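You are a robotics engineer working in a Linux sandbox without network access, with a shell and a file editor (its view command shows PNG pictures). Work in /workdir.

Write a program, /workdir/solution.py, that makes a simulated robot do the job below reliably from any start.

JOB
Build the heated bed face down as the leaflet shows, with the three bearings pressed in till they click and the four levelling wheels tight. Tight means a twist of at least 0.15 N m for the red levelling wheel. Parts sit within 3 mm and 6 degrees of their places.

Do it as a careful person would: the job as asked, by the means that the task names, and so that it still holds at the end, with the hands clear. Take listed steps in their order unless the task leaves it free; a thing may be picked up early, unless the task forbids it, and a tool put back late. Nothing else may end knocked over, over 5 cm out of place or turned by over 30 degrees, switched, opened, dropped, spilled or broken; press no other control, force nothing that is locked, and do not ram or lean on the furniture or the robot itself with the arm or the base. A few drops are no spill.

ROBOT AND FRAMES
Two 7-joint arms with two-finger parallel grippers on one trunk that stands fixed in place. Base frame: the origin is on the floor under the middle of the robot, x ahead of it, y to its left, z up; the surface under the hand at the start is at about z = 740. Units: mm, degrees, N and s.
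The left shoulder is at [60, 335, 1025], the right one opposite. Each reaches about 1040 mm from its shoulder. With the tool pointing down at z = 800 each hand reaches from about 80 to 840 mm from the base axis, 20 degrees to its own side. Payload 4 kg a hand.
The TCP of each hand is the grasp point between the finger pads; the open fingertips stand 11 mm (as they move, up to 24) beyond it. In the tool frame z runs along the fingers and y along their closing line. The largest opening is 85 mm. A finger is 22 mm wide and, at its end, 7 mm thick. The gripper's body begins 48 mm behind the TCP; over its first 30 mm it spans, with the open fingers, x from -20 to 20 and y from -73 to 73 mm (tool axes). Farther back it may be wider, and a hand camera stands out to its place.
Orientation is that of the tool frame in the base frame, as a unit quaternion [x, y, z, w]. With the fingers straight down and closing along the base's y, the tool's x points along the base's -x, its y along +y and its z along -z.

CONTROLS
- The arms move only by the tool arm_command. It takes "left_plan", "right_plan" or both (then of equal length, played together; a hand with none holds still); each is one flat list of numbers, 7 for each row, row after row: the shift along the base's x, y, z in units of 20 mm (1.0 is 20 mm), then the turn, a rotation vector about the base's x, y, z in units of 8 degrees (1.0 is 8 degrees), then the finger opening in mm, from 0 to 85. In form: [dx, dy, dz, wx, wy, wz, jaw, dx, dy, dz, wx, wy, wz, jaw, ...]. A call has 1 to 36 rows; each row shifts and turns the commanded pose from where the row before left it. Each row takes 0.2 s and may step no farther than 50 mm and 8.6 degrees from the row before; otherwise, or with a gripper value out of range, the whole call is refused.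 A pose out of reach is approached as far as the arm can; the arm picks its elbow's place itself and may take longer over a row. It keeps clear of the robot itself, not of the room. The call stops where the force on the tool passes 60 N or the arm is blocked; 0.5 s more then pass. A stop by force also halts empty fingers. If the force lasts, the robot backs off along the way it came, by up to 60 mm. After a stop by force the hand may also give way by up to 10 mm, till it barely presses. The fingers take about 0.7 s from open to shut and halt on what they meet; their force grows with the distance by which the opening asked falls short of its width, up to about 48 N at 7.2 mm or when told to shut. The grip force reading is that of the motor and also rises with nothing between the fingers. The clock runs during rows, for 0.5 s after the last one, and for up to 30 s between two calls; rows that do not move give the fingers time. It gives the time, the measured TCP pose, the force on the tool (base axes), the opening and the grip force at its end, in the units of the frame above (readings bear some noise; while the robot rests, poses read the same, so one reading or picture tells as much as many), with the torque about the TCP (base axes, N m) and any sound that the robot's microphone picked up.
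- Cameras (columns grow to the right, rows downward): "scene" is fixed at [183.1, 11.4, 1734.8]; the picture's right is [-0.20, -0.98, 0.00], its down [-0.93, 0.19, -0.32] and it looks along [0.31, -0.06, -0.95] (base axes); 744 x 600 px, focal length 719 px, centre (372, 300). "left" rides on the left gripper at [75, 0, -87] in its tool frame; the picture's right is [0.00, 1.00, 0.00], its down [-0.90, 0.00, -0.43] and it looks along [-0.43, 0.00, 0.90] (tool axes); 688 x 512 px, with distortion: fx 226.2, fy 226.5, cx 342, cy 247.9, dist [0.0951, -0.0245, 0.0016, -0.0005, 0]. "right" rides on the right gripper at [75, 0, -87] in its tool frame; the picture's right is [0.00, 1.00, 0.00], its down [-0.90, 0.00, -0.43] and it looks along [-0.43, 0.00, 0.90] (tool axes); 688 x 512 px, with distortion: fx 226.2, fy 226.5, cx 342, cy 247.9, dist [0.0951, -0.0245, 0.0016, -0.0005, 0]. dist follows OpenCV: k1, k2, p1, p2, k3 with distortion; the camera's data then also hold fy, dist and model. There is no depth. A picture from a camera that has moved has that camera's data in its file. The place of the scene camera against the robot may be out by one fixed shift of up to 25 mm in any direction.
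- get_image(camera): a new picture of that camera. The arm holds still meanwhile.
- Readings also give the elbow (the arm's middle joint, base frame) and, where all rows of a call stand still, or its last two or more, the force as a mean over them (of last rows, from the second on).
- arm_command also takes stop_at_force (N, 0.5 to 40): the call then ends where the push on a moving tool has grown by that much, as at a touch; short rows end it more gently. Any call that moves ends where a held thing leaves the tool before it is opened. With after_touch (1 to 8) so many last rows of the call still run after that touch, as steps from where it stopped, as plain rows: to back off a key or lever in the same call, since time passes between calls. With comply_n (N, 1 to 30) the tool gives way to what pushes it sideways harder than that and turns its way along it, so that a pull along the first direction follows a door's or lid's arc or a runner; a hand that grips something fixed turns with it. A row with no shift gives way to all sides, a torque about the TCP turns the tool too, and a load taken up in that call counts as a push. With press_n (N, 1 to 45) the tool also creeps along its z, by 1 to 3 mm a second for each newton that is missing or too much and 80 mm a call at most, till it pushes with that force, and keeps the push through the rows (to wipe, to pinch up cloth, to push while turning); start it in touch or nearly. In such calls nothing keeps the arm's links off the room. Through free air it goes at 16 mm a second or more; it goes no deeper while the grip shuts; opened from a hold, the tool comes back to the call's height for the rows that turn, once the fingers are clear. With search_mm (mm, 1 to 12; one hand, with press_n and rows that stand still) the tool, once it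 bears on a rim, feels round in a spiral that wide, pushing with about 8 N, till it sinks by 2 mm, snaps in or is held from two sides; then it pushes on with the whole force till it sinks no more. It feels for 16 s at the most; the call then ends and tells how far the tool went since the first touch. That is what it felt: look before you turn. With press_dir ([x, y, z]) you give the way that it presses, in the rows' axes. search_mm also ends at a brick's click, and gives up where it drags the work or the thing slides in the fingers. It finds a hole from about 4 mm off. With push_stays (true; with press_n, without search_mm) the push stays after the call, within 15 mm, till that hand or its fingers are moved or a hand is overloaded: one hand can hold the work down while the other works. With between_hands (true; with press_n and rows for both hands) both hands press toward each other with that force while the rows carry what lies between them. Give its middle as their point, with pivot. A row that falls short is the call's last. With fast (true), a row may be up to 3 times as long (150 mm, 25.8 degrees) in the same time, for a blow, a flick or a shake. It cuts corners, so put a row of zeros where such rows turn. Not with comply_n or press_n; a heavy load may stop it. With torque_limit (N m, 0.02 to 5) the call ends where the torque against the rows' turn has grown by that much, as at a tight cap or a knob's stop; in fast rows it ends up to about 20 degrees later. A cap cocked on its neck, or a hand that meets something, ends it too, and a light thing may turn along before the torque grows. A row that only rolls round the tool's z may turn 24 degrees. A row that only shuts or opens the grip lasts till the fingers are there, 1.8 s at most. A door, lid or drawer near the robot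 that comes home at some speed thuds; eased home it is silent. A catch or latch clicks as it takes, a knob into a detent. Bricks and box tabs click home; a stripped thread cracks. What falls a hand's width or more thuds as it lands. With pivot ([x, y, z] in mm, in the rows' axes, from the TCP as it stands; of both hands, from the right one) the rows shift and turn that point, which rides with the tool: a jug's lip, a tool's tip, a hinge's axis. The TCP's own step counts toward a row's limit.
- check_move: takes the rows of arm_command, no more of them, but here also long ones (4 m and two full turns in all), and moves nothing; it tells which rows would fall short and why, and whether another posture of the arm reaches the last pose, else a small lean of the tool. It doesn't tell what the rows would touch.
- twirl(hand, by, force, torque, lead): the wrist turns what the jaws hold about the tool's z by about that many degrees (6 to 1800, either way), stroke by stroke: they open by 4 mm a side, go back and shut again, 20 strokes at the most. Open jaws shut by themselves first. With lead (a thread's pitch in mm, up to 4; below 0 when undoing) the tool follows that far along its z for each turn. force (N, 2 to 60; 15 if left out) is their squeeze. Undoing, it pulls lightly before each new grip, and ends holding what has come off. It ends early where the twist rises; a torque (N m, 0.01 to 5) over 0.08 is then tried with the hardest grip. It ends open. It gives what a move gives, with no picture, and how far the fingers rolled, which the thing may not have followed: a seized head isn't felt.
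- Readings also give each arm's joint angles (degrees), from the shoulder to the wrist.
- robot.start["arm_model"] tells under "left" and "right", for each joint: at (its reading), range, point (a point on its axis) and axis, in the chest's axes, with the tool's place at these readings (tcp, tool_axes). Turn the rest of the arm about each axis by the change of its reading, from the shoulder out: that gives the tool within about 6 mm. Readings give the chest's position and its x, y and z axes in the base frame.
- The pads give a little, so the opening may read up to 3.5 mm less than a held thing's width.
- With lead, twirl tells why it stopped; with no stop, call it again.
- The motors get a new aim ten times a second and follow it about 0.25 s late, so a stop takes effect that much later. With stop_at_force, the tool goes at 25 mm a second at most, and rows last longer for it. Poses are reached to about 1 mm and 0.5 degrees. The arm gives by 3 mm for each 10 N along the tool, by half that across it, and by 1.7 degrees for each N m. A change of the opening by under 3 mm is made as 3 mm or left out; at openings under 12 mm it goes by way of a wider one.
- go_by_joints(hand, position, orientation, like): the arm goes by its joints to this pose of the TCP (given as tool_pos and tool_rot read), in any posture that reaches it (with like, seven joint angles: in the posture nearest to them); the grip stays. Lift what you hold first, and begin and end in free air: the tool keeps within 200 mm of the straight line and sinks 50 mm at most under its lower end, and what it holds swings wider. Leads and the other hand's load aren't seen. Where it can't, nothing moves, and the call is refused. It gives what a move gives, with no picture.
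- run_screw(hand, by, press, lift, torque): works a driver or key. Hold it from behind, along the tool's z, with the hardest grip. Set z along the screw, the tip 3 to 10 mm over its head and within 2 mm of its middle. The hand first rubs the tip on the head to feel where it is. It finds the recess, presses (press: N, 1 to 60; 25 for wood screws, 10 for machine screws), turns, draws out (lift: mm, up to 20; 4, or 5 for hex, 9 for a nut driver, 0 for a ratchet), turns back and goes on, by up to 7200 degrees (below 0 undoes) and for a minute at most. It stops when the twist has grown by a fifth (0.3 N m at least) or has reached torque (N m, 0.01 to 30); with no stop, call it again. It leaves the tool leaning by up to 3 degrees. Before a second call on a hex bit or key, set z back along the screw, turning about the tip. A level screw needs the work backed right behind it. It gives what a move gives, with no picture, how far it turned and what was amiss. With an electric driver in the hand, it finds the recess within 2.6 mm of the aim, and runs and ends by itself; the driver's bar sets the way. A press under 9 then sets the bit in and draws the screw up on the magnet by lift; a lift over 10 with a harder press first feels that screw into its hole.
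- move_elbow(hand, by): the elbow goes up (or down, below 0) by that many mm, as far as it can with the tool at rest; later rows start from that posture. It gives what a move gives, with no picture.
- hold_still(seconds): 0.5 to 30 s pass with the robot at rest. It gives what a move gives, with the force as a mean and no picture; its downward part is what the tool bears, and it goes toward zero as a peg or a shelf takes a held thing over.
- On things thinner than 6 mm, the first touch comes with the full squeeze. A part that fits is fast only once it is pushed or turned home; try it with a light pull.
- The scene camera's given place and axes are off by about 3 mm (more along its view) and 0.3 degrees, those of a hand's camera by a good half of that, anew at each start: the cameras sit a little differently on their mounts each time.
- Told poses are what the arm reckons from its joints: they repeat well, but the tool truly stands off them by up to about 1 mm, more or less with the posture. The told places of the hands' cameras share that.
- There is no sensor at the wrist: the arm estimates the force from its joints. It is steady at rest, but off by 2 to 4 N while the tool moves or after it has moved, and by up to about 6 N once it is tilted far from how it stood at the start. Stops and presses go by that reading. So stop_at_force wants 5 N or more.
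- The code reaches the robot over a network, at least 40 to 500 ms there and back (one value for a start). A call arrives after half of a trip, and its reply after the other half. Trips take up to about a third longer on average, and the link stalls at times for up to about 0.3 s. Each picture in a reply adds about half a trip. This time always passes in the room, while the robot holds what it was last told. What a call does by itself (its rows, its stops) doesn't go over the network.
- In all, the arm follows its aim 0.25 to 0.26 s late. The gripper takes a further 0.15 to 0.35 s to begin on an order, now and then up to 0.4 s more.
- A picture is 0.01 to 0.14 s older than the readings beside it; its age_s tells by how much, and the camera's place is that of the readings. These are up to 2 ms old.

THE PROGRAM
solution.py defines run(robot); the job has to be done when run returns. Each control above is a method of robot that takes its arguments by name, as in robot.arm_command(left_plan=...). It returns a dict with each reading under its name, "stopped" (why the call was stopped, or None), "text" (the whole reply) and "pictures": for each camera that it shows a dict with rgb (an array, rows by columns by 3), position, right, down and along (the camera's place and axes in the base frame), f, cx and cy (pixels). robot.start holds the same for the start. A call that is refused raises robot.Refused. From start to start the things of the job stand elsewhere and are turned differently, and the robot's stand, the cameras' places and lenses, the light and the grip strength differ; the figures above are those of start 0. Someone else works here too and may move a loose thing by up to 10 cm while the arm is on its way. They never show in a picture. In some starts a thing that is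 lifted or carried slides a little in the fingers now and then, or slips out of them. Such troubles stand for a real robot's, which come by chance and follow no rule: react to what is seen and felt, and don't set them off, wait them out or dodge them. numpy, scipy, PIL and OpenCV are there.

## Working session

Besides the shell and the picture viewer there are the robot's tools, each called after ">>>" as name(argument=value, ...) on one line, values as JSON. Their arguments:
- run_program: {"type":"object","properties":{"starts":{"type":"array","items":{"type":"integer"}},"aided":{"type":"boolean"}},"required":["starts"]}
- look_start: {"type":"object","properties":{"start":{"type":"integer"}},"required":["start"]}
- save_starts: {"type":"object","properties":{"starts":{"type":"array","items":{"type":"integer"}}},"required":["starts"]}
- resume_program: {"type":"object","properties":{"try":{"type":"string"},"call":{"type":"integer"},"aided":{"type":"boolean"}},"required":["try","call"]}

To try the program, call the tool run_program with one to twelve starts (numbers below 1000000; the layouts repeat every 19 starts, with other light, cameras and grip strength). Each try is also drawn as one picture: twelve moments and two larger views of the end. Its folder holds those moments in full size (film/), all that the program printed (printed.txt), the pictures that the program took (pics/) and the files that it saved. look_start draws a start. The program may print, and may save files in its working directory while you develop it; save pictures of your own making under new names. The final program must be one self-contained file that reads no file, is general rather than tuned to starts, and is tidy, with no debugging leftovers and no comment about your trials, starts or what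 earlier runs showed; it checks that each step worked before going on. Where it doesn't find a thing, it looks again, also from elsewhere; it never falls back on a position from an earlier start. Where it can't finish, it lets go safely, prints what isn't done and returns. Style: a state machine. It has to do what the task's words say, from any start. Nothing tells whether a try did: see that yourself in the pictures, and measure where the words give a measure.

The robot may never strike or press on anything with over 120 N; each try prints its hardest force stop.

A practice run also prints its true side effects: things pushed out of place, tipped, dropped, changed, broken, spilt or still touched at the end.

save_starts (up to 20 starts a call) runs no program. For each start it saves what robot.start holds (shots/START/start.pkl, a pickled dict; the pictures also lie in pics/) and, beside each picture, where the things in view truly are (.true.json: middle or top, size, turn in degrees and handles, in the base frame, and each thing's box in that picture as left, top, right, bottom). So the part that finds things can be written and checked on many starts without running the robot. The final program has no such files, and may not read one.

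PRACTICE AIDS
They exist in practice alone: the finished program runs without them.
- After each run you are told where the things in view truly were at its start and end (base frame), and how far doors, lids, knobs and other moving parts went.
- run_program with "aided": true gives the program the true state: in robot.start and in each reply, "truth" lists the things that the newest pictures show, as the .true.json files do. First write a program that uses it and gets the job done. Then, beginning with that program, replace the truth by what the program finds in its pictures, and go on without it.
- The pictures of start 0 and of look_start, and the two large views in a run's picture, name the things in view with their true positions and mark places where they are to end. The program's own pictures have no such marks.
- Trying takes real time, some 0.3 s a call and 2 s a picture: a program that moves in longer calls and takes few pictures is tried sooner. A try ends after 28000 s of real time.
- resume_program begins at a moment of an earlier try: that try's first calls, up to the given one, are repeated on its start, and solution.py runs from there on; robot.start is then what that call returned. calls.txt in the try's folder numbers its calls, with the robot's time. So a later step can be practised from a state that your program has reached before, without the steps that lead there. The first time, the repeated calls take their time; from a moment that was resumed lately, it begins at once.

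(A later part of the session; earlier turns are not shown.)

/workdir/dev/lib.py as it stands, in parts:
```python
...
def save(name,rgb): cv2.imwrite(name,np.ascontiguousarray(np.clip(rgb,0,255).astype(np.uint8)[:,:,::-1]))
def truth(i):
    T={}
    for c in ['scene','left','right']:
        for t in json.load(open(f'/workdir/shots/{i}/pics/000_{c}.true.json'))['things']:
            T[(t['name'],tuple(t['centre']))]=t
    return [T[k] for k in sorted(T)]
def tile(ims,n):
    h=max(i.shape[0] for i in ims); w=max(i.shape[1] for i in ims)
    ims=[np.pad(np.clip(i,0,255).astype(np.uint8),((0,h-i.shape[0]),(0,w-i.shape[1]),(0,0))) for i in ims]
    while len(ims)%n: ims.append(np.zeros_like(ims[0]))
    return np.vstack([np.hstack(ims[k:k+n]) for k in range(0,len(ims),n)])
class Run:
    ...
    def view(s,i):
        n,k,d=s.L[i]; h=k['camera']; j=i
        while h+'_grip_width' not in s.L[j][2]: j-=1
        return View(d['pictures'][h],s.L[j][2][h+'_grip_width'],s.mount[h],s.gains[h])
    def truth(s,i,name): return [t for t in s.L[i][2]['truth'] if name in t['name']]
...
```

```bash
cd /workdir; ls; ls dev runs; wc -l dev/*.py; cat dev/mk.sh; cat dev/p0_head.py dev/p1_geo.py
```

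```text
__pycache__
dev
pics
runs
shots
solution.py
start0
tmp
dev:
ba_fing.py
ba_plate.py
col.py
e1.py
e2.py
e3.py
e4.py
e5.py
e6.py
e7.py
geo.py
lay.py
lib.py
mini.py
mk.sh
p0_head.py
p1_geo.py
p2_parts.py
p3_see.py
p4_arm.py
t1.py
tr.py
x_exp.py
x_log.py

runs:
002_start3
003_start3
004_start3
005_start17
005_start6
007_start17
008_start17
009_start17
010_start17
011_start17
012_start17
013_start17
014_start19
014_start20
014_start21
014_start22
014_start23
014_start24
014_start25
014_start26
014_start27
014_start28
   48 dev/ba_fing.py
   48 dev/ba_plate.py
   27 dev/col.py
   34 dev/e1.py
   29 dev/e2.py
   37 dev/e3.py
   18 dev/e4.py
   20 dev/e5.py
   17 dev/e6.py
    6 dev/e7.py
   60 dev/geo.py
   23 dev/lay.py
   66 dev/lib.py
   36 dev/mini.py
   11 dev/p0_head.py
  128 dev/p1_geo.py
   52 dev/p2_parts.py
  216 dev/p3_see.py
  117 dev/p4_arm.py
   12 dev/t1.py
   10 dev/tr.py
   60 dev/x_exp.py
   27 dev/x_log.py
 1102 total
#!/bin/bash
cd /workdir/dev; cat p[0-9]_*.py "$@" > ../solution.py; python3 -m py_compile ../solution.py; date
"""Builds the heated bed of the leaflet: cork pads, cable bracket, spacers, carriage, bearings, wheels.

Lengths are in mm, angles in degrees, places in the robot's base frame.
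"""
import itertools

import cv2
import numpy as np
from scipy import ndimage
from scipy.optimize import least_squares
from scipy.spatial.transform import Rotation


# ---------------------------------------------------------------- geometry

UP = np.array([0.0, 0.0, 1.0])
TOOL_DOWN = np.diag([-1.0, 1.0, -1.0])
CAMERA_AT = np.array([75.0, 0.0, -87.7])
CAMERA_AXES = Rotation.from_euler("y", 25.5, degrees=True).as_matrix()[[1, 0, 2]] * [[1], [-1], [1]]


def turn(vector):
    return Rotation.from_rotvec(np.array(vector, float), degrees=True).as_matrix()


def turn_vector(matrix):
    return Rotation.from_matrix(matrix).as_rotvec(degrees=True)


def spin(yaw):
    return turn([0.0, 0.0, yaw])


def heading(yaw):
    return np.array([np.cos(np.radians(yaw)), np.sin(np.radians(yaw)), 0.0])


def bearing_of(vector):
    return float(np.degrees(np.arctan2(vector[1], vector[0])))


def wrap(angle, period=360.0):
    return (angle + period / 2) % period - period / 2


def unit(vectors):
    return vectors / np.maximum(np.linalg.norm(vectors, axis=-1, keepdims=True), 1e-9)


def apart(a, b):
    """Distance in the bench's plane."""
    return float(np.hypot(a[0] - b[0], a[1] - b[1]))


def at_height(point, z):
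    return np.array([point[0], point[1], z], float)


class Pose:
    """A place and an orientation; calling it carries points from its own frame into the outer one."""

    def __init__(self, p, R=None):
        self.p = np.array(p, float)
        self.R = np.eye(3) if R is None else R

    def __call__(self, points):
        return np.asarray(points, float) @ self.R.T + self.p

    def __mul__(self, other):
        return Pose(self(other.p), self.R @ other.R)

    def inverse(self):
        return Pose(-self.p @ self.R, self.R.T)

    def moved(self, shift=(0, 0, 0), by=(0, 0, 0)):
        return Pose(self.p + shift, turn(by) @ self.R)

    @property
    def yaw(self):
        return bearing_of(self.R[:, 0])

    @property
    def tilt(self):
        return float(np.degrees(np.arccos(np.clip(self.R[2, 2], -1, 1))))


def box(x0, x1, y0, y1, z0, z1):
    return np.array(list(itertools.product((x0, x1), (y0, y1), (z0, z1))), float)


def circle(radius, z, x=0.0, y=0.0, n=36):
    a = np.arange(n) * 2 * np.pi / n
    return np.c_[x + radius * np.cos(a), y + radius * np.sin(a), np.full(n, float(z))]


def cylinder(radius, z0, z1, x=0.0, y=0.0, n=36):
    return np.vstack([circle(radius, z0, x, y, n), circle(radius, z1, x, y, n)])


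def stroke(a, b, step=2.5):
    """Edge samples (place, direction) from a to b; seen from above, the brighter side is on the left."""
    a, b = np.array(a, float), np.array(b, float)
    n = max(2, int(np.linalg.norm(b - a) / step))
    return np.c_[a + np.outer((np.arange(n) + 0.5) / n, b - a), np.tile(unit(b - a), (n, 1))]


def frame_edges(x0, x1, y0, y1, z, inset=2.0, sides="SENW"):
    """Edge samples of a rectangle that is brighter inside."""
    lines = {"S": ((x0 + inset, y0, z), (x1 - inset, y0, z)), "E": ((x1, y0 + inset, z), (x1, y1 - inset, z)),
             "N": ((x1 - inset, y1, z), (x0 + inset, y1, z)), "W": ((x0, y1 - inset, z), (x0, y0 + inset, z))}
    return np.vstack([stroke(*lines[side]) for side in sides])


def ring_edges(radius, z, x=0.0, y=0.0, n=24):
    """Edge samples of a circle that is brighter inside."""
    points = circle(radius, z, x, y, n)
    return np.c_[points, np.cross(UP, unit(points - [x, y, z]))]


def darker(edges):
    return edges * [1, 1, 1, -1, -1, -1]


def finger_reach(opening):
    """How far the fingertips stand beyond the TCP: they swing forward on their links as they shut."""
    return float(np.sqrt(57.5 ** 2 - (opening / 2 - 5.6) ** 2)) - 33.6


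def gripper_solids(opening):
    """Convex pieces of the gripper in the tool frame."""
    tip, half = finger_reach(opening), opening / 2
    solids = [box(-18, 18, -38, 38, -80, -50)]
    for side in (1, -1):
        pad = box(-11, 11, half, half + 7, tip - 38, tip)
        back = np.vstack([box(-8, 8, half + 6, half + 13, tip - 7, tip - 7), box(-8, 8, half + 6, half + 15, tip - 38, tip - 38)])
        heel = np.vstack([box(-14, 14, half + 3, half + 26, tip - 36, tip - 36), box(-19, 19, half - 2, half + 32, tip - 52, tip - 44)])
        links = np.vstack([box(-19, 19, half - 2, half + 32, tip - 52, tip - 44), box(-19, 19, 3, 72, -80, -75)])
        solids += [piece * [1, side, 1] for piece in (pad, back, heel, links)]
    return solids
```

```bash
cd /workdir; cat dev/p2_parts.py dev/p3_see.py
```

```text
# ---------------------------------------------------------------- the parts

class Shape:
    """A part: convex solids of one colour, and marks (edges between light and dark) on its upper faces."""

    def __init__(self, name, colour, solids, marks=None, period=360.0, rough=0.0):
        self.name, self.colour, self.solids, self.period, self.rough = name, colour, solids, period, rough
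        self.marks = np.zeros((0, 6)) if marks is None else marks
        self.height = max(solid[:, 2].max() for solid in solids)


PLATE_TOP = 3.0
SCREW_TOP = 38.0
SCREWS = [np.array([x, y, 0.0]) for x, y in ((-62, 62), (62, 62), (62, -62), (-62, -62))]
HOLDERS = [np.array([x, y, 0.0]) for x, y in ((-23, 26), (23, 26), (0, -26))]


def plate_marks():
    marks = [darker(frame_edges(-72.8, 72.8, -72.8, 72.8, 3.1, inset=5))]
    marks += [frame_edges(x - 1.05, x + 1.05, -34, 34, 5.6, sides="EW") for x in (-53.5, -6.5, 6.5, 53.5)]
    marks += [frame_edges(x - 14, x + 14, y - 1.05, y + 1.05, 5.6, sides="NS") for x in (-30, 30) for y in (-50.5, 50.5)]
    return np.vstack(marks)


def carriage_solids():
    solids = [box(-14, 14, -6, 6, 3, 22)]
    for x, y, _ in HOLDERS:
        solids += [box(x - 15, x + 15, y - 10.5, y + 10.5, 3, 8), box(x - 11, x + 11, y - 10.5, y + 10.5, 3, 16)]
    return solids


def carriage_marks():
    eye = ring_edges(9.8, 3, 62, 62, 28)
    corner = np.vstack([stroke((42, 1, 3), (42, 26, 3)), stroke((43, 28.7, 3), (61.3, 51, 3)), eye[eye[:, 0] + eye[:, 1] > 116],
                        stroke((51.2, 60.7, 3), (29, 41, 3)), darker(ring_edges(3.3, 3, 62, 62, 16))])
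    half = np.vstack([corner, darker(corner * [-1, 1, 1, -1, 1, 1])])
    return np.vstack([half, half * [-1, -1, 1, -1, -1, 1]])


PLATE = Shape("plate", "dark", [box(-75, 75, -75, 75, 0, PLATE_TOP)], plate_marks())
PAD = Shape("cork pad", "cork", [box(-21, 21, -48, 48, 0, 10)], period=180.0)
BRACKET = Shape("cable bracket", "blue", [box(-10, 10, -10, 14, 3, 7), box(-10, 10, 14, 42, 0, 7),
                                          box(-10, -6, 14, 42, 0, 17), box(6, 10, 14, 42, 0, 17)])
LONG_SPACER = Shape("long spacer", "orange", [cylinder(7.9, 0, 18)], darker(ring_edges(3.1, 18)), period=0.0)
SHORT_SPACER = Shape("short spacer", "grey", [cylinder(7.9, 0, 14)], darker(ring_edges(3.1, 14)), period=0.0)
CARRIAGE = Shape("carriage", "green", carriage_solids(), carriage_marks())
WHEEL = Shape("levelling wheel", "red", [cylinder(20.5, 3, 15, n=60), cylinder(7, 0, 15)],
              darker(ring_edges(2.9, 15, n=16)), period=0.0, rough=0.7)
BEARING = Shape("bearing", "steel", [cylinder(7.5, -12, 12, n=24)[:, [2, 0, 1]] + 7.5 * UP], period=180.0)
TRAY = Shape("bearing tray", "white", [box(-73, 73, -20, 20, 0, 9)], frame_edges(-73, 73, -20, 20, 9), period=180.0)


# ---------------------------------------------------------------- pictures

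MAT_CHROMA = np.array([-0.19, -0.08])
# Hue, its tolerance, and the least and greatest saturation, in the plane of log(red/green), log(blue/green).
COLOURS = {"red": (-4, 20, 0.65, 9), "orange": (-42, 19, 0.58, 9), "cork": (-54, 22, 0.24, 0.85),
           "blue": (122, 28, 0.33, 9), "green": (-146, 22, 0.45, 9), "grey": (118, 48, 0.035, 0.36),
           "mat": (-157, 38, 0.08, 0.45), "wood": (-55, 45, 0.035, 0.26)}


def chroma_of(rgb):
    logs = np.log(rgb + 6.0)
    return logs[..., [0, 2]] - logs[..., 1:2]


def white_balance(rgb):
    """Channel gains that give the cutting mat its known colour."""
    patch = cv2.blur(rgb[20:rgb.shape[0] // 2].astype(np.float32), (5, 5)).reshape(-1, 3)
    chroma = chroma_of(patch[(patch[:, 1] > 60) & (patch[:, 1] < 245)])
    mat = chroma[(np.abs(chroma - [-0.3, -0.11]) < [0.2, 0.22]).all(1)]
    if len(mat) < 2000:
        return np.ones(3)
    red, blue = np.exp(MAT_CHROMA - np.median(mat, 0))
    return np.array([red, 1.0, blue])


def ramp(values, start, end):
    return np.clip((values - start) / (end - start), 0, 1)


class View:
    """A picture of a hand camera, with the pose of the tool and the corrected pose of the camera."""

    def __init__(self, picture, opening, mount, gains):
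        self.opening = opening
        self.focal = np.array([picture["f"], picture.get("fy", picture["f"])], float)
        self.centre = np.array([picture["cx"], picture["cy"]], float)
        self.dist = np.array(picture.get("dist", np.zeros(5)), float)
        self.rgb = cv2.GaussianBlur(picture["rgb"].astype(np.float32) * np.float32(gains), (0, 0), 0.6)
        self.size = self.rgb.shape[1::-1]
        axes = np.array([picture["right"], picture["down"], picture["along"]], float)
        R = Rotation.from_matrix(axes.T @ CAMERA_AXES).as_matrix()
        self.tool = Pose(np.asarray(picture["position"], float) - R @ CAMERA_AT, R)
        self.set_mount(mount)
        self.hidden = self.cover([self.tool(s) for s in gripper_solids(opening)], 1)
        self.layers = {}

    def set_mount(self, mount):
        self.camera = self.tool * Pose(CAMERA_AT + mount[:3], turn(mount[3:]) @ CAMERA_AXES.T)

    def project(self, points):
        local = (np.asarray(points, float) - self.camera.p) @ self.camera.R
        flat = local[..., :2] / np.maximum(local[..., 2:], 1.0)
        length = np.maximum(np.linalg.norm(flat, axis=-1, keepdims=True), 1.9)
        return self.centre + self.focal * self.distort(flat * 1.9 / length) * np.minimum(length / 1.9, 5.0)

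    def distort(self, flat):
        k1, k2, p1, p2, k3 = self.dist
        x, y = flat[..., 0], flat[..., 1]
        r2 = x * x + y * y
        scale = 1 + r2 * (k1 + r2 * (k2 + r2 * k3))
        return np.stack([x * scale + 2 * p1 * x * y + p2 * (r2 + 2 * x * x),
                         y * scale + p1 * (r2 + 2 * y * y) + 2 * p2 * x * y], -1)

    def inside(self, pixels, margin=3):
        return np.all((pixels >= margin) & (pixels <= np.array(self.size) - 1 - margin), axis=-1)

    def cover(self, solids, grow=0):
        """Mask of the pixels that the convex solids fill."""
        mask = np.zeros(self.size[::-1], np.uint8)
        for solid in solids:
            hull = cv2.convexHull(self.project(solid).astype(np.float32))
            cv2.fillConvexPoly(mask, np.round(hull * 8).astype(np.int32), 1, shift=3)
        return cv2.dilate(mask, np.ones((2 * grow + 1, 2 * grow + 1), np.uint8)) > 0

    @staticmethod
    def sample(layer, pixels):
        pixels = pixels.astype(np.float32)
        grid = pixels if pixels.ndim == 3 else pixels[None]
        if grid.size == 0:
            return np.zeros(pixels.shape[:-1] + layer.shape[2:], np.float32)
        values = cv2.remap(layer, grid[..., 0], grid[..., 1], cv2.INTER_LINEAR, borderMode=cv2.BORDER_REPLICATE)
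        return values if pixels.ndim == 3 else values[0]

    def open_to(self, pixels, hidden=None):
        hidden = self.hidden if hidden is None else self.hidden | hidden
        return self.inside(pixels) & (self.sample(hidden.view(np.uint8), pixels) == 0)

    def layer(self, name):
        """Brightness, or how much each pixel has the named colour (0 to 1)."""
        if name not in self.layers:
            if name == "light":
                self.layers[name] = self.rgb.mean(2)
            elif name == "chroma":
                a, b = np.moveaxis(chroma_of(cv2.GaussianBlur(self.rgb, (0, 0), 0.6)), -1, 0)
                self.layers[name] = np.degrees(np.arctan2(b, a)), np.hypot(a, b)
            else:
                hue, saturation = self.layer("chroma")
                wanted, tolerance, least, most = COLOURS[name]
                self.layers[name] = (ramp(np.abs(wrap(hue - wanted)), 1.25 * tolerance, 0.75 * tolerance)
                                     * ramp(saturation, 0.75 * least, 1.25 * least)
                                     * ramp(saturation, 1.15 * most, 0.85 * most)).astype(np.float32)
        return self.layers[name]


def carried(pose, edges):
    return np.c_[pose(edges[:, :3]), edges[:, 3:] @ pose.R.T]


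def find_edges(view, edges, reach, colour=None, hidden=None):
    """Looks across each edge sample for its step in the picture: to the brighter side, or into the colour.

    Gives which samples are in sight, which were found, and for all their pixels and normals.
    """
    pixels = view.project(edges[:, :3])
    if len(edges) == 0:
        return np.zeros(0, bool), np.zeros(0, bool), pixels, pixels
    along = unit(view.project(edges[:, :3] + 0.3 * edges[:, 3:]) - pixels)
    normals = np.c_[along[:, 1], -along[:, 0]]
    steps = np.arange(-reach - 1, reach + 1.01, 0.5)
    across = pixels[:, None] + steps[:, None] * normals[:, None]
    half = 0.6 * normals[:, None]
    change = view.sample(view.rgb, across + half) - view.sample(view.rgb, across - half)
    if colour is None:
        slopes, weights = change.mean(2), 1.0
    else:
        layer = view.layer(colour)
        slopes = np.linalg.norm(change, axis=2) / 1.5
        weights = ramp(view.sample(layer, across + 3 * half) - view.sample(layer, across - 3 * half), 0.15, 0.8)[:, 1:-1]
    slopes = ndimage.convolve1d(slopes, [0.25, 0.5, 0.25], axis=1, mode="nearest")
    peaks = (slopes[:, 1:-1] >= slopes[:, :-2]) & (slopes[:, 1:-1] > slopes[:, 2:])
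    merit = np.where(peaks, slopes[:, 1:-1], 0) * weights * np.exp(-0.5 * (steps[1:-1] / reach) ** 2)
    best, rows = merit.argmax(1) + 1, np.arange(len(edges))
    before, peak, after = slopes[rows, best - 1], slopes[rows, best], slopes[rows, best + 1]
    offsets = steps[best] + np.clip(0.25 * (before - after) / np.minimum(before - 2 * peak + after, -1e-6), -0.5, 0.5)
    seen = view.open_to(pixels + normals, hidden) & view.open_to(pixels - normals, hidden)
    return seen, seen & (merit.max(1, initial=0) > 2.5), pixels + offsets[:, None] * normals, normals


def outline(view, shape, pose):
    """Edge samples, in the part's frame, along its outline as this view shows it."""
    if shape.colour not in COLOURS:
        return np.zeros((0, 6))
    corners = [view.project(pose(solid)) for solid in shape.solids]
    hulls = [cv2.convexHull(c.astype(np.float32), clockwise=True, returnPoints=False)[:, 0] for c in corners]
    samples = []
    for k, (solid, pixels, hull) in enumerate(zip(shape.solids, corners, hulls)):
        ring = np.r_[hull, hull[:1]]
        run = np.r_[0, np.cumsum(np.linalg.norm(np.diff(pixels[ring], axis=0), axis=1))]
        marks = np.arange(0.5, run[-1], max(1.5, run[-1] / 160))
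        side = np.searchsorted(run, marks) - 1
        part = ((marks - run[side]) / (run[side + 1] - run[side]))[:, None]
        a, b = solid[ring[side]], solid[ring[side + 1]]
        edges = np.c_[a + (b - a) * part, unit(b - a)]
        spots = view.project(pose(edges[:, :3]))
        along = unit(pixels[ring[side + 1]] - pixels[ring[side]])
        beyond = spots + np.c_[-along[:, 1], along[:, 0]]
        keep = np.ones(len(edges), bool)
        for j, (other, other_hull) in enumerate(zip(corners, hulls)):
            if j != k:
                polygon = other[other_hull]
                sides, offsets = np.roll(polygon, -1, 0) - polygon, beyond[:, None] - polygon
                keep &= (sides[:, 0] * offsets[..., 1] - sides[:, 1] * offsets[..., 0] > 0).any(1)
        samples.append(edges[keep])
    return np.vstack(samples)


class Sighting:
    """A part's pose as fitted to a picture; support is the share of its visible edges that agree with it."""

    def __init__(self, shape, pose, support, count, spread):
        self.shape, self.pose, self.support, self.count, self.spread = shape, pose, support, count, spread


ON_BENCH = (20, 20, 0.01, 0.01, 0.01, 30)


def fit(view, shape, pose, freedom=ON_BENCH, reaches=(5, 3, 2, 1.5), hidden=None, frame=None):
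    """Fits a part's edges to the picture. freedom tells how far it may shift and turn along the frame's axes.

    Blur makes bright things look a little larger, so each kind of edge may also swell as a whole.
    """
    axes = np.eye(3) if frame is None else frame
    centre = pose([0, 0, shape.height / 2])
    stiffness = np.diag(1 / np.r_[freedom, 0.4, 0.4] ** 2)
    if shape.period == 0 and frame is None:
        stiffness[5, 5] = 1e4

    def posed(x):
        R = turn(axes @ x[3:6])
        return Pose(centre + axes @ x[:3] + R @ (pose.p - centre), R @ pose.R)

    slack = shape.rough * view.focal[0] / np.linalg.norm(centre - view.camera.p)
    x, normal = np.zeros(8), stiffness
    for reach in reaches:
        now = posed(x)
        groups = [(shape.marks, None), (outline(view, shape, now), shape.colour)]
        results = [find_edges(view, carried(now, edges), reach + slack, colour, hidden) for edges, colour in groups]
        seen, found, pixels, normals = (np.concatenate(parts) for parts in zip(*results))
        points = np.vstack([edges[:, :3] for edges, _ in groups])[found]
        kinds = np.repeat([6, 7], [len(edges) for edges, _ in groups])[found]

        def misses(y):
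            return ((view.project(posed(y)(points)) - pixels[found]) * normals[found]).sum(1) + y[kinds]

        for scale in (reach / 2, reach / 3, reach / 4):
            miss = misses(x)
            slope = np.stack([(misses(x + 0.02 * step) - miss) / 0.02 for step in np.eye(8)], 1)
            weighted = slope.T / (1 + (miss / (scale + 2 * slack)) ** 2) / 0.8 ** 2
            normal = weighted @ slope + stiffness
            x = x - np.linalg.solve(normal, weighted @ miss + stiffness @ x)
    count = int((np.abs(misses(x)) < 0.8 + slack).sum())
    sighting = Sighting(shape, posed(x), count / max(int(seen.sum()), 1), count, np.sqrt(np.diag(np.linalg.inv(normal))))
    sighting.swell = x[6:]
    return sighting
```

```bash
cd /workdir; cat dev/p4_arm.py dev/x_log.py dev/x_exp.py dev/lib.py dev/e7.py
```

```text
# ---------------------------------------------------------------- arms

WRIST_BACK = 309.5
ARM_SPAN = 722.0
ROLL_RANGE = (0.0, 335.0)


class Stance:
    """A tool pose as a place, an unwrapped yaw and a lean (a turn about a level axis)."""

    def __init__(self, p, yaw, lean=(0.0, 0.0, 0.0)):
        self.p, self.yaw, self.lean = np.array(p, float), float(yaw), np.array(lean, float)

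    @property
    def pose(self):
        return Pose(self.p, turn(self.lean) @ spin(self.yaw) @ TOOL_DOWN)

    def shifted(self, shift):
        return Stance(self.p + shift, self.yaw, self.lean)

    def at(self, z):
        return Stance(at_height(self.p, z), self.yaw, self.lean)

    def toward(self, other, part):
        return Stance(self.p + (other.p - self.p) * part, self.yaw + (other.yaw - self.yaw) * part,
                      self.lean + (other.lean - self.lean) * part)

    @staticmethod
    def of(pose, near_yaw):
        axis = -pose.R[:, 2]
        lean = unit(np.cross(UP, axis)) * np.degrees(np.arccos(np.clip(axis[2], -1, 1)))
        yaw = bearing_of((turn(-lean) @ pose.R @ TOOL_DOWN)[:, 0])
        return Stance(pose.p, near_yaw + wrap(yaw - near_yaw), lean)


class Arm:
    """One arm: keeps the commanded pose, plays paths and takes pictures."""

    def __init__(self, robot, name):
        self.robot, self.name = robot, name
        self.side = 1 if name == "left" else -1
        self.shoulder = np.array(robot.start["chest position"], float) + [60.0, 335.0 * self.side, 0.0]
        self.mount = np.zeros(6)
        self.gains = np.ones(3)
        self.bias, self.looks = np.zeros(3), 0
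        self.jaw = 85.0
        self.read(robot.start)
        self.aim = self.measured

    def read(self, reply):
        self.reply = reply
        self.width = float(reply[self.name + "_grip_width"])
        self.force = np.array(reply[self.name + "_force"], float)
        self.reading = np.array(reply[self.name + "_tool_pos"], float)
        pose = Pose(self.reading + self.bias, Rotation.from_quat(reply[self.name + "_tool_rot"]).as_matrix())
        forearm = bearing_of(pose([0, 0, -WRIST_BACK]) - reply[self.name + "_elbow"])
        self.measured = Stance.of(pose, forearm + self.side * (180 - reply[self.name + "_joint angles"][6]))

    def reaches(self, stance, margin=0.0):
        return np.linalg.norm(stance.pose([0, 0, -WRIST_BACK]) - self.shoulder) <= ARM_SPAN - margin

    def unwrapped(self, p, yaw, margin=0.0):
        """The yaw as the wrist can take it at that place, or None where it lies in the wrist's blind sector."""
        out = bearing_of(np.asarray(p) - self.shoulder)
        roll = (self.side * (yaw - out)) % 360
        return out + self.side * roll if ROLL_RANGE[0] + margin <= roll <= ROLL_RANGE[1] - margin else None

    def send(self, rows, goal, **options):
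        reply = self.robot.arm_command(**{self.name + "_plan": [float(x) for row in rows for x in row]}, **options)
        self.read(reply)
        miss = self.measured.p - goal.p
        if reply["stopped"] or "press_n" in options or np.linalg.norm(miss) > 4.0:
            self.aim = self.measured
        else:
            self.aim = goal if options else goal.toward(self.measured, 0.2)
        return reply

    def move(self, *goals, jaw=None, step=45.0, rest=0, **options):
        """Goes through the stances in straight lines; tells whether the path was played to its end."""
        if jaw is not None:
            self.jaw = float(np.clip(jaw, 0, 85))
        path = [self.aim]
        for goal in goals:
            start = path[-1]
            swing = np.hypot(goal.yaw - start.yaw, np.linalg.norm(goal.lean - start.lean))
            n = int(max(1, np.ceil(np.linalg.norm(goal.p - start.p) / step), np.ceil(swing / 8.0)))
            path += [start.toward(goal, (k + 1) / n) for k in range(n)]
        path += [path[-1]] * rest
        rows = [np.r_[(b.p - a.p) / 20, turn_vector(b.pose.R @ a.pose.R.T) / 8, self.jaw] for a, b in zip(path, path[1:])]
        for first in range(0, len(rows), 36):
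            last = min(first + 36, len(rows))
            if self.send(rows[first:last], path[last], **options)["stopped"]:
                return False
        return np.linalg.norm(self.measured.p - path[-1].p) < 8.0

    def roll(self, by, step=24.0, **options):
        """Turns the upright tool on the spot; tells how far it went."""
        before = self.measured.yaw
        n = int(np.ceil(abs(by) / step))
        self.send([[0, 0, 0, 0, 0, by / n / 8, self.jaw]] * n, Stance(self.aim.p, self.aim.yaw + by), **options)
        return self.measured.yaw - before

    def grip(self, jaw):
        self.jaw = float(np.clip(jaw, 0, 85))
        self.send([[0] * 6 + [self.jaw]], self.aim, **{})
        return self.width

    def look(self):
        picture = self.robot.get_image(camera=self.name)["pictures"][self.name]
        view = View(picture, self.width, self.mount, self.gains)
        self.looks += 1
        change = (view.tool.p - self.reading - self.bias) / min(self.looks, 12)
        self.bias = self.bias + change
        self.aim, self.measured = self.aim.shifted(change), self.measured.shifted(change)
        return view


import pickle as _pickle
_DBG = None
def dbg(*a):
    global _DBG
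    if _DBG is None: _DBG = open('dbg.txt', 'w')
    with np.printoptions(precision=2, suppress=True, linewidth=200):
        print(*a, file=_DBG, flush=True)
class Log:
    def __init__(s, robot):
        s.r = robot; s.start = robot.start; s.Refused = robot.Refused; s.f = open('log.pkl', 'wb'); s.n = 0; s.t = 0; s.dump('start', {}, robot.start)
    def dump(s, n, kw, d):
        _pickle.dump((n, kw, {k: v for k, v in d.items() if k != 'pictures' or n in ('start', 'get_image')}), s.f); s.f.flush()
    def __getattr__(s, n):
        def f(**kw):
            d = getattr(s.r, n)(**kw); s.n += 1; s.dump(n, kw, d); s.t = d.get('time', s.t)
            if 'truth' in d: s.truth = d['truth']
            if n not in ('get_image', 'check_move'):
                std = ('time', 'chest', 'left_', 'right_', 'left joints', 'right joints')
                extra = [l for l in d['text'].split('\n') if not l.startswith(std)]
                opts = {k: v for k, v in kw.items() if 'plan' not in k}
                if extra or opts:
                    h = kw.get('hand') or ('left' if 'left_plan' in kw else 'right')
                    dbg(f'  #{s.n} t={s.t}', n, opts, h[0], d[h + '_tool_pos'], 'F', d[h + '_force'], 'T', d[h + '_ft_torque'], 'w', d[h + '_grip_width'], '|', ' / '.join(extra))
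            return d
        return f

class X:
    def __init__(s,robot,P=Pose([577.5,24.5,740],spin(-92.6))):
        s.robot=robot=Log(robot); s.L=Arm(robot,'left'); s.R=Arm(robot,'right')
        s.L.mount=np.array([-0.72,1.1,-0.7,0.04,-0.16,-0.01]); s.R.mount=np.array([-0.96,0.63,3.1,-0.24,-0.09,0.11])
        s.P=P; s.on=[]
    def truth(s,name): return [t for t in s.robot.truth if name in t['name']]
    def show(s,name): dbg('   truth',name,[(t['centre'],t['yaw'],t['tilt'],s.P.inverse()(t['centre']).round(1).tolist()) for t in s.truth(name)])
    def park(s,a): a.move(a.aim.at(max(a.aim.p[2],900)),Stance([400,420*a.side,1060],30*a.side))
    def go(s,a,st,safe=840,**kw): a.move(a.aim.at(max(safe,a.aim.p[2])),st.at(max(safe,st.p[2])),st,**kw)
    def st(s,a,p,yaws):
        ys=[y for y in (a.unwrapped(p,y) for y in yaws) if y is not None]
        return Stance(p,min(ys,key=lambda y:abs(y-a.aim.yaw)))
    def plate(s,v,extra=[]):
        hid=v.cover([(s.P*p)(q) for sh,p in s.on for q in sh.solids]+extra,2)
        f=fit(v,PLATE,s.P,freedom=(5,5,1,0.05,0.05,5),hidden=hid); d=f.pose.p-s.P.p
        dbg('  plate #%d'%s.robot.n,d,'dyaw %.2f'%(f.pose.yaw-s.P.yaw),'sup %.2f'%f.support,f.count,f.spread[[0,1,2,5]])
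        s.P=Pose(at_height(f.pose.p,740),spin(f.pose.yaw)); return f.pose
    def pick(s,a,shape,pose,point,yaws,width,squeeze=8,spare=14,see=True):
        def stance(pose):
            p=pose(point); return s.st(a,p+UP*finger_reach(width),[pose.yaw+y for y in yaws])
        g=stance(pose)
        s.go(a,g.at(815).shifted(heading(g.yaw)*60),jaw=width+spare); v=a.look()
        if see:
            f=fit(v,shape,pose); pose=f.pose; dbg('see #%d'%s.robot.n,shape.name,pose.p,pose.yaw,f.support)
        g=stance(pose)
        a.move(g.at(800),g,step=15); a.grip(width-squeeze); v=a.look(); held=v.tool.inverse()*pose
        if see:
            f=fit(v,shape,pose,freedom=(1.5,2,0.01,0.01,0.01,3 if shape.period else 0.01),frame=v.tool.R,reaches=(3,2,1.5)); h2=v.tool.inverse()*f.pose
            dbg('pick #%d'%s.robot.n,'w',a.width,a.reply[a.name+'_grip_force'],'F',a.force,'held',held.p,h2.p,f.support); held=h2
        a.move(g.at(825),step=15)
        return held
    def carry(s,a,held,target,yaws=None):
        if yaws is None:
            ops=[]
            T=target*held.inverse(); y=Stance.of(T,0).yaw
            return s.st(a,T.p,[y])
        g=s.st(a,target.p,yaws); return Stance(target.p-g.pose.R@held.p,g.yaw)
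    def put(s,a,shape,held,local,yaws,rise,depth=0,stop=6):
        ys=lambda: None if yaws is None else [s.P.yaw+y for y in yaws]
        t=s.carry(a,held,s.P*local,ys()); s.go(a,t.shifted(UP*(rise+4)))
        for k in range(6):
            v=a.look()
            if shape.colour in COLOURS:
                f=fit(v,shape,v.tool*held,freedom=(1,1,0.01,0.01,0.01,1 if shape.period else 0.01) if shape is not CARRIAGE else (1,1,1,1,1,1),frame=v.tool.R,reaches=(3,2,1.5)); h2=v.tool.inverse()*f.pose
                dbg('  held',h2.p-held.p,turn_vector(h2.R@held.R.T),'sup %.2f'%f.support)
                if shape is CARRIAGE: held=h2
            P=s.plate(v,[(v.tool*held)(q) for q in shape.solids]+([(v.tool*held)(box(-72,72,-72,72,0,3)*[.6,.6,1])] if shape is CARRIAGE else []))
            t=s.carry(a,held,P*local,ys())
            a.move(t.shifted(UP*(rise+1.5)))
            for j in range(3):
                e=a.measured.p-t.p
                if np.hypot(*e[:2])<0.35: break
                a.move(a.aim.shifted(-e*[1,1,0]))
            ok=a.move(a.aim.shifted(UP*-6),step=1,stop_at_force=stop); e2=a.measured.p-t.p
            dbg('  try',k,'err',e,e2,'ok',ok,'call',s.robot.n)
            if ok: break
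            a.look(); a.move(a.aim.at(t.p[2]+rise+4))
        ok=a.move(a.aim.at(t.p[2]-depth),step=3,stop_at_force=8); dbg('  down',ok,a.measured.p-t.p,a.force)
        a.grip(a.width+8); a.move(a.aim.at(830)); a.look(); s.on.append((shape,local))
import glob,pickle,json,sys,os
for f in sorted(glob.glob('/workdir/dev/p[0-9]_*.py')): exec(compile(open(f).read(),f,'exec'),globals())
np.set_printoptions(precision=2,suppress=True,linewidth=200)
def readlog(path):
    out=[]
    with open(path,'rb') as f:
        while True:
            try: out.append(pickle.load(f))
            except EOFError: return out
def save(name,rgb): cv2.imwrite(name,np.ascontiguousarray(np.clip(rgb,0,255).astype(np.uint8)[:,:,::-1]))
def truth(i):
    T={}
    for c in ['scene','left','right']:
        for t in json.load(open(f'/workdir/shots/{i}/pics/000_{c}.true.json'))['things']:
            T[(t['name'],tuple(t['centre']))]=t
    return [T[k] for k in sorted(T)]
def tile(ims,n):
    h=max(i.shape[0] for i in ims); w=max(i.shape[1] for i in ims)
    ims=[np.pad(np.clip(i,0,255).astype(np.uint8),((0,h-i.shape[0]),(0,w-i.shape[1]),(0,0))) for i in ims]
    while len(ims)%n: ims.append(np.zeros_like(ims[0]))
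    return np.vstack([np.hstack(ims[k:k+n]) for k in range(0,len(ims),n)])
class Run:
        s.L=readlog(path+'/log.pkl'); s.gains={h:white_balance(s.L[0][2]['pictures'][h]['rgb']) if h in s.L[0][2].get('pictures',{}) else np.ones(3) for h in ('left','right')}
        s.mount={'left':np.zeros(6),'right':np.zeros(6)}
        if os.path.exists(path+'/state.pkl'):
            st=pickle.load(open(path+'/state.pkl','rb')); s.mount=st['mount']; s.gains=st['gains']
        s.pics=[i for i,(n,k,d) in enumerate(s.L) if n=='get_image']
    def view(s,i):
        n,k,d=s.L[i]; h=k['camera']; j=i
        while h+'_grip_width' not in s.L[j][2]: j-=1
        return View(d['pictures'][h],s.L[j][2][h+'_grip_width'],s.mount[h],s.gains[h])
    def truth(s,i,name): return [t for t in s.L[i][2]['truth'] if name in t['name']]
def overlay(v,shape,pose,size=None,zoom=4,gain=1.3,hidden=None):
    E=[(shape.marks,None)] if len(shape.marks) else []
    if shape.colour in COLOURS: E.append((outline(v,shape,pose),shape.colour))
    allp=v.project(pose(np.vstack([e[:,:3] for e,_ in E]))); c=(allp.min(0)+allp.max(0))/2
    if size is None: size=int((allp.max(0)-allp.min(0)).max()+16)
    zoom=zoom if zoom<20 else zoom/size
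    o=np.round(c-size/2); M=np.array([[zoom,0,-o[0]*zoom],[0,zoom,-o[1]*zoom]])
    im=cv2.warpAffine(np.clip(v.rgb*gain,0,255),M,(int(size*zoom),)*2,flags=cv2.INTER_CUBIC)
    for e,col in E:
        seen,found,px,n=find_edges(v,carried(pose,e),1.5,col,hidden); q=v.project(pose(e[:,:3]))
        for s_,f,p,qq in zip(seen,found,px,q):
            if s_: cv2.circle(im,tuple(np.round((qq-o)*zoom).astype(int).tolist()),1,(255,255,0) if f and np.linalg.norm(p-qq)<0.8 else (255,0,255),-1)
    return im
def rect(v,pose,z,x0,x1,y0,y1,s=10,grid=5,gain=1.3):
    xs=np.arange(x0,x1,1/s); ys=np.arange(y1,y0,-1/s); X,Y=np.meshgrid(xs,ys)
    px=v.project(pose(np.stack([X,Y,X*0+z],-1))).astype(np.float32)
    im=np.clip(cv2.remap(v.rgb,px[...,0],px[...,1],cv2.INTER_CUBIC)*gain,0,255)
    for x in np.arange(np.ceil(x0/grid)*grid,x1,grid):
        for y in np.arange(np.ceil(y0/grid)*grid,y1,grid):
            cv2.circle(im,(int(round((x-x0)*s)),int(round((y1-y)*s))),2 if x==0 or y==0 else 1,(255,0,0) if x==0 or y==0 else (255,255,0),-1)
    return im
def wire(v,solids,pose,c,size,zoom,gain=1.5):
    o=np.round(v.project(pose(c))-size/2); M=np.array([[zoom,0,-o[0]*zoom],[0,zoom,-o[1]*zoom]],float)
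    im=cv2.warpAffine(np.clip(v.rgb*gain,0,255),M,(int(size*zoom),)*2,flags=cv2.INTER_CUBIC)
    for s in solids:
        q=np.round((v.project(pose(s))-o)*zoom).astype(int)
        if len(s)==8:
            for i in range(8):
                for b in (1,2,4):
                    if not i&b: cv2.line(im,tuple(q[i].tolist()),tuple(q[i|b].tolist()),(255,255,0),1)
        else:
            for p in q: cv2.circle(im,tuple(p.tolist()),1,(255,255,0),-1)
    return im
def run(robot):
    s=X(robot); L,R=s.L,s.R
    L.mount=np.zeros(6); R.mount=np.zeros(6)
    for a in (R,L): a.move(Stance([500,210*a.side,985],0)); a.look()
    for a in (R,L): a.move(Stance([670,210*a.side,985],0)); a.look()
    dbg('end',s.robot.n)
```

View /workdir/start0/pics/000_scene.png

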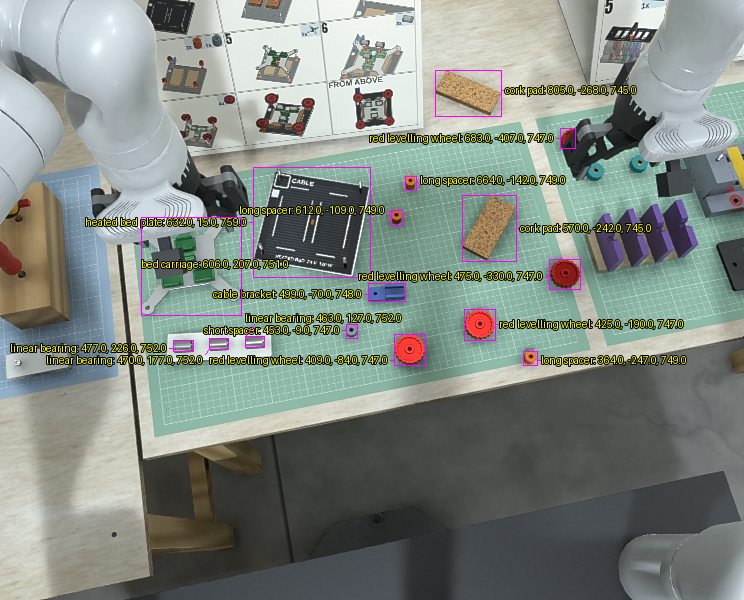

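```bash
cd /workdir; cat dev/lay.py; ls tmp | head -80; python3 - <<'E'
import sys; sys.path.insert(0,'dev')
from lib import *
ims=[]
for s in (19,20,21):
    r=Run(f'runs/014_start{s}')
    for i in (4,2,8,6):
        ims.append(r.view(i).rgb)
save('tmp/a.png',cv2.resize(tile(ims,4),None,fx=0.7,fy=0.7,interpolation=cv2.INTER_AREA))
for t in truth(0): print(t)
E
nproc
```

```text
from lib import *
COL={'plate':(60,60,60),'pad':(200,150,80),'bracket':(40,80,220),'short':(150,150,170),'long':(255,130,0),'carriage':(0,160,60),'wheel':(220,0,0),'bearing':(120,120,120)}
def draw(T,s=0.6):
    im=np.full((int(620*s),int(1100*s),3),245,np.uint8)
    def px(p): p=np.atleast_2d(p); return np.round(np.c_[(550-p[:,1])*s,(920-p[:,0])*s]).astype(np.int32)
    for sy in (335,-335): cv2.circle(im,tuple(px([60,sy])[0].tolist()),int(715*s),(180,180,255),1)
    for t in T:
        k=[k for k in COL if k in t['name']]; c=COL[k[0]] if k else (200,0,200)
        if 'size' not in t: continue
        P=Pose([*t['centre'][:2],0],spin(t.get('yaw',0))); w,h=t['size'][0]/2,t['size'][1]/2
        if k and k[0] in('short','long','wheel'): cv2.circle(im,tuple(px(P.p)[0].tolist()),int(w*s),c,-1)
        else: cv2.polylines(im,[px(P([[-w,-h,0],[w,-h,0],[w,h,0],[-w,h,0]]))],True,c,2)
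        if k and k[0]=='plate': cv2.polylines(im,[px(P([[-62,52,0],[-62,104,0]]))],False,(40,80,220),5)
    return im
if __name__=='__main__':
    ims=[]
    for i in range(19):
        T={}
        for t in truth(i)+truth(i+19): T[(t['name'],tuple(t['centre']))]=t
        im=draw(T.values()); cv2.putText(im,str(i),(5,25),0,0.9,(0,0,0),2); ims.append(im)
        d=lambda t:min(apart(t['centre'],(60,335)),apart(t['centre'],(60,-335)))
        print(i,[(t['centre'][:2],t['yaw']) for t in T.values() if 'plate' in t['name']],'far',[(t['name'].split()[-1],int(d(t))) for t in T.values() if d(t)>705 and any(k in t['name'] for k in COL)])
    save('/workdir/tmp/a.png',tile(ims,3))
a.png
m0.png
m1.png
m2.png
m3.png
m4.png
{'name': 'bed carriage', 'centre': [606.0, 207.0, 751.0], 'size': [144.0, 144.0, 22.0], 'yaw': 88.0, 'tilt': 0, 'foot_top_z': [740.0, 762.0], 'box': [636, 197, 716, 289]}
{'name': 'cable bracket', 'centre': [499.0, -70.0, 748.0], 'size': [20.0, 52.0, 17.0], 'yaw': 171.0, 'tilt': 0, 'foot_top_z': [740.0, 757.0], 'box': [520, 164, 571, 186]}
{'name': 'cork pad', 'centre': [570.0, -242.0, 745.0], 'size': [42.0, 96.0, 10.0], 'yaw': 49.0, 'tilt': 0, 'foot_top_z': [740.0, 750.0], 'box': [375, 193, 443, 258]}
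{'name': 'cork pad', 'centre': [805.0, -268.0, 745.0], 'size': [42.0, 96.0, 10.0], 'yaw': 143.0, 'tilt': 0, 'foot_top_z': [740.0, 750.0], 'box': [354, 321, 407, 360]}
{'name': 'heated bed plate', 'centre': [632.0, 15.0, 759.0], 'size': [150.0, 150.0, 38.0], 'yaw': -112.0, 'tilt': 0, 'foot_top_z': [740.0, 778.0], 'box': [496, 201, 669, 321]}
{'name': 'linear bearing', 'centre': [463.0, 127.0, 752.0], 'size': [24.0, 15.0, 15.0], 'yaw': -98.0, 'tilt': 11, 'foot_top_z': [744.0, 761.0]}
{'name': 'linear bearing', 'centre': [470.0, 177.0, 752.0], 'size': [24.0, 15.0, 15.0], 'yaw': -98.0, 'tilt': 11, 'foot_top_z': [744.0, 761.0]}
{'name': 'linear bearing', 'centre': [477.0, 226.0, 752.0], 'size': [24.0, 15.0, 15.0], 'yaw': -98.0, 'tilt': 11, 'foot_top_z': [744.0, 761.0]}
{'name': 'long spacer', 'centre': [364.0, -247.0, 749.0], 'size': [16.0, 16.0, 18.0], 'yaw': 2.0, 'tilt': 0, 'foot_top_z': [740.0, 758.0], 'box': [420, 33, 441, 59]}
{'name': 'long spacer', 'centre': [612.0, -109.0, 749.0], 'size': [16.0, 16.0, 18.0], 'yaw': 61.0, 'tilt': 0, 'foot_top_z': [740.0, 758.0], 'box': [483, 246, 501, 261]}
{'name': 'long spacer', 'centre': [664.0, -142.0, 749.0], 'size': [16.0, 16.0, 18.0], 'yaw': -121.0, 'tilt': 0, 'foot_top_z': [740.0, 758.0], 'box': [454, 274, 470, 287]}
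{'name': 'red levelling wheel', 'centre': [409.0, -84.0, 747.0], 'size': [42.0, 42.0, 15.0], 'yaw': 78.0, 'tilt': 0, 'foot_top_z': [740.0, 755.0], 'box': [544, 67, 596, 116]}
{'name': 'red levelling wheel', 'centre': [425.0, -190.0, 747.0], 'size': [42.0, 42.0, 15.0], 'yaw': 56.0, 'tilt': 0, 'foot_top_z': [740.0, 755.0], 'box': [448, 89, 491, 134]}
{'name': 'red levelling wheel', 'centre': [475.0, -330.0, 747.0], 'size': [42.0, 42.0, 15.0], 'yaw': 110.0, 'tilt': 0, 'foot_top_z': [740.0, 755.0], 'box': [334, 143, 366, 179]}
{'name': 'red levelling wheel', 'centre': [683.0, -407.0, 747.0], 'size': [42.0, 42.0, 15.0], 'yaw': -4.0, 'tilt': 0, 'foot_top_z': [740.0, 755.0], 'box': [291, 278, 317, 302]}
{'name': 'short spacer', 'centre': [453.0, -9.0, 747.0], 'size': [16.0, 16.0, 14.0], 'yaw': -177.0, 'tilt': 0, 'foot_top_z': [740.0, 754.0], 'box': [602, 127, 630, 142]}
2
```

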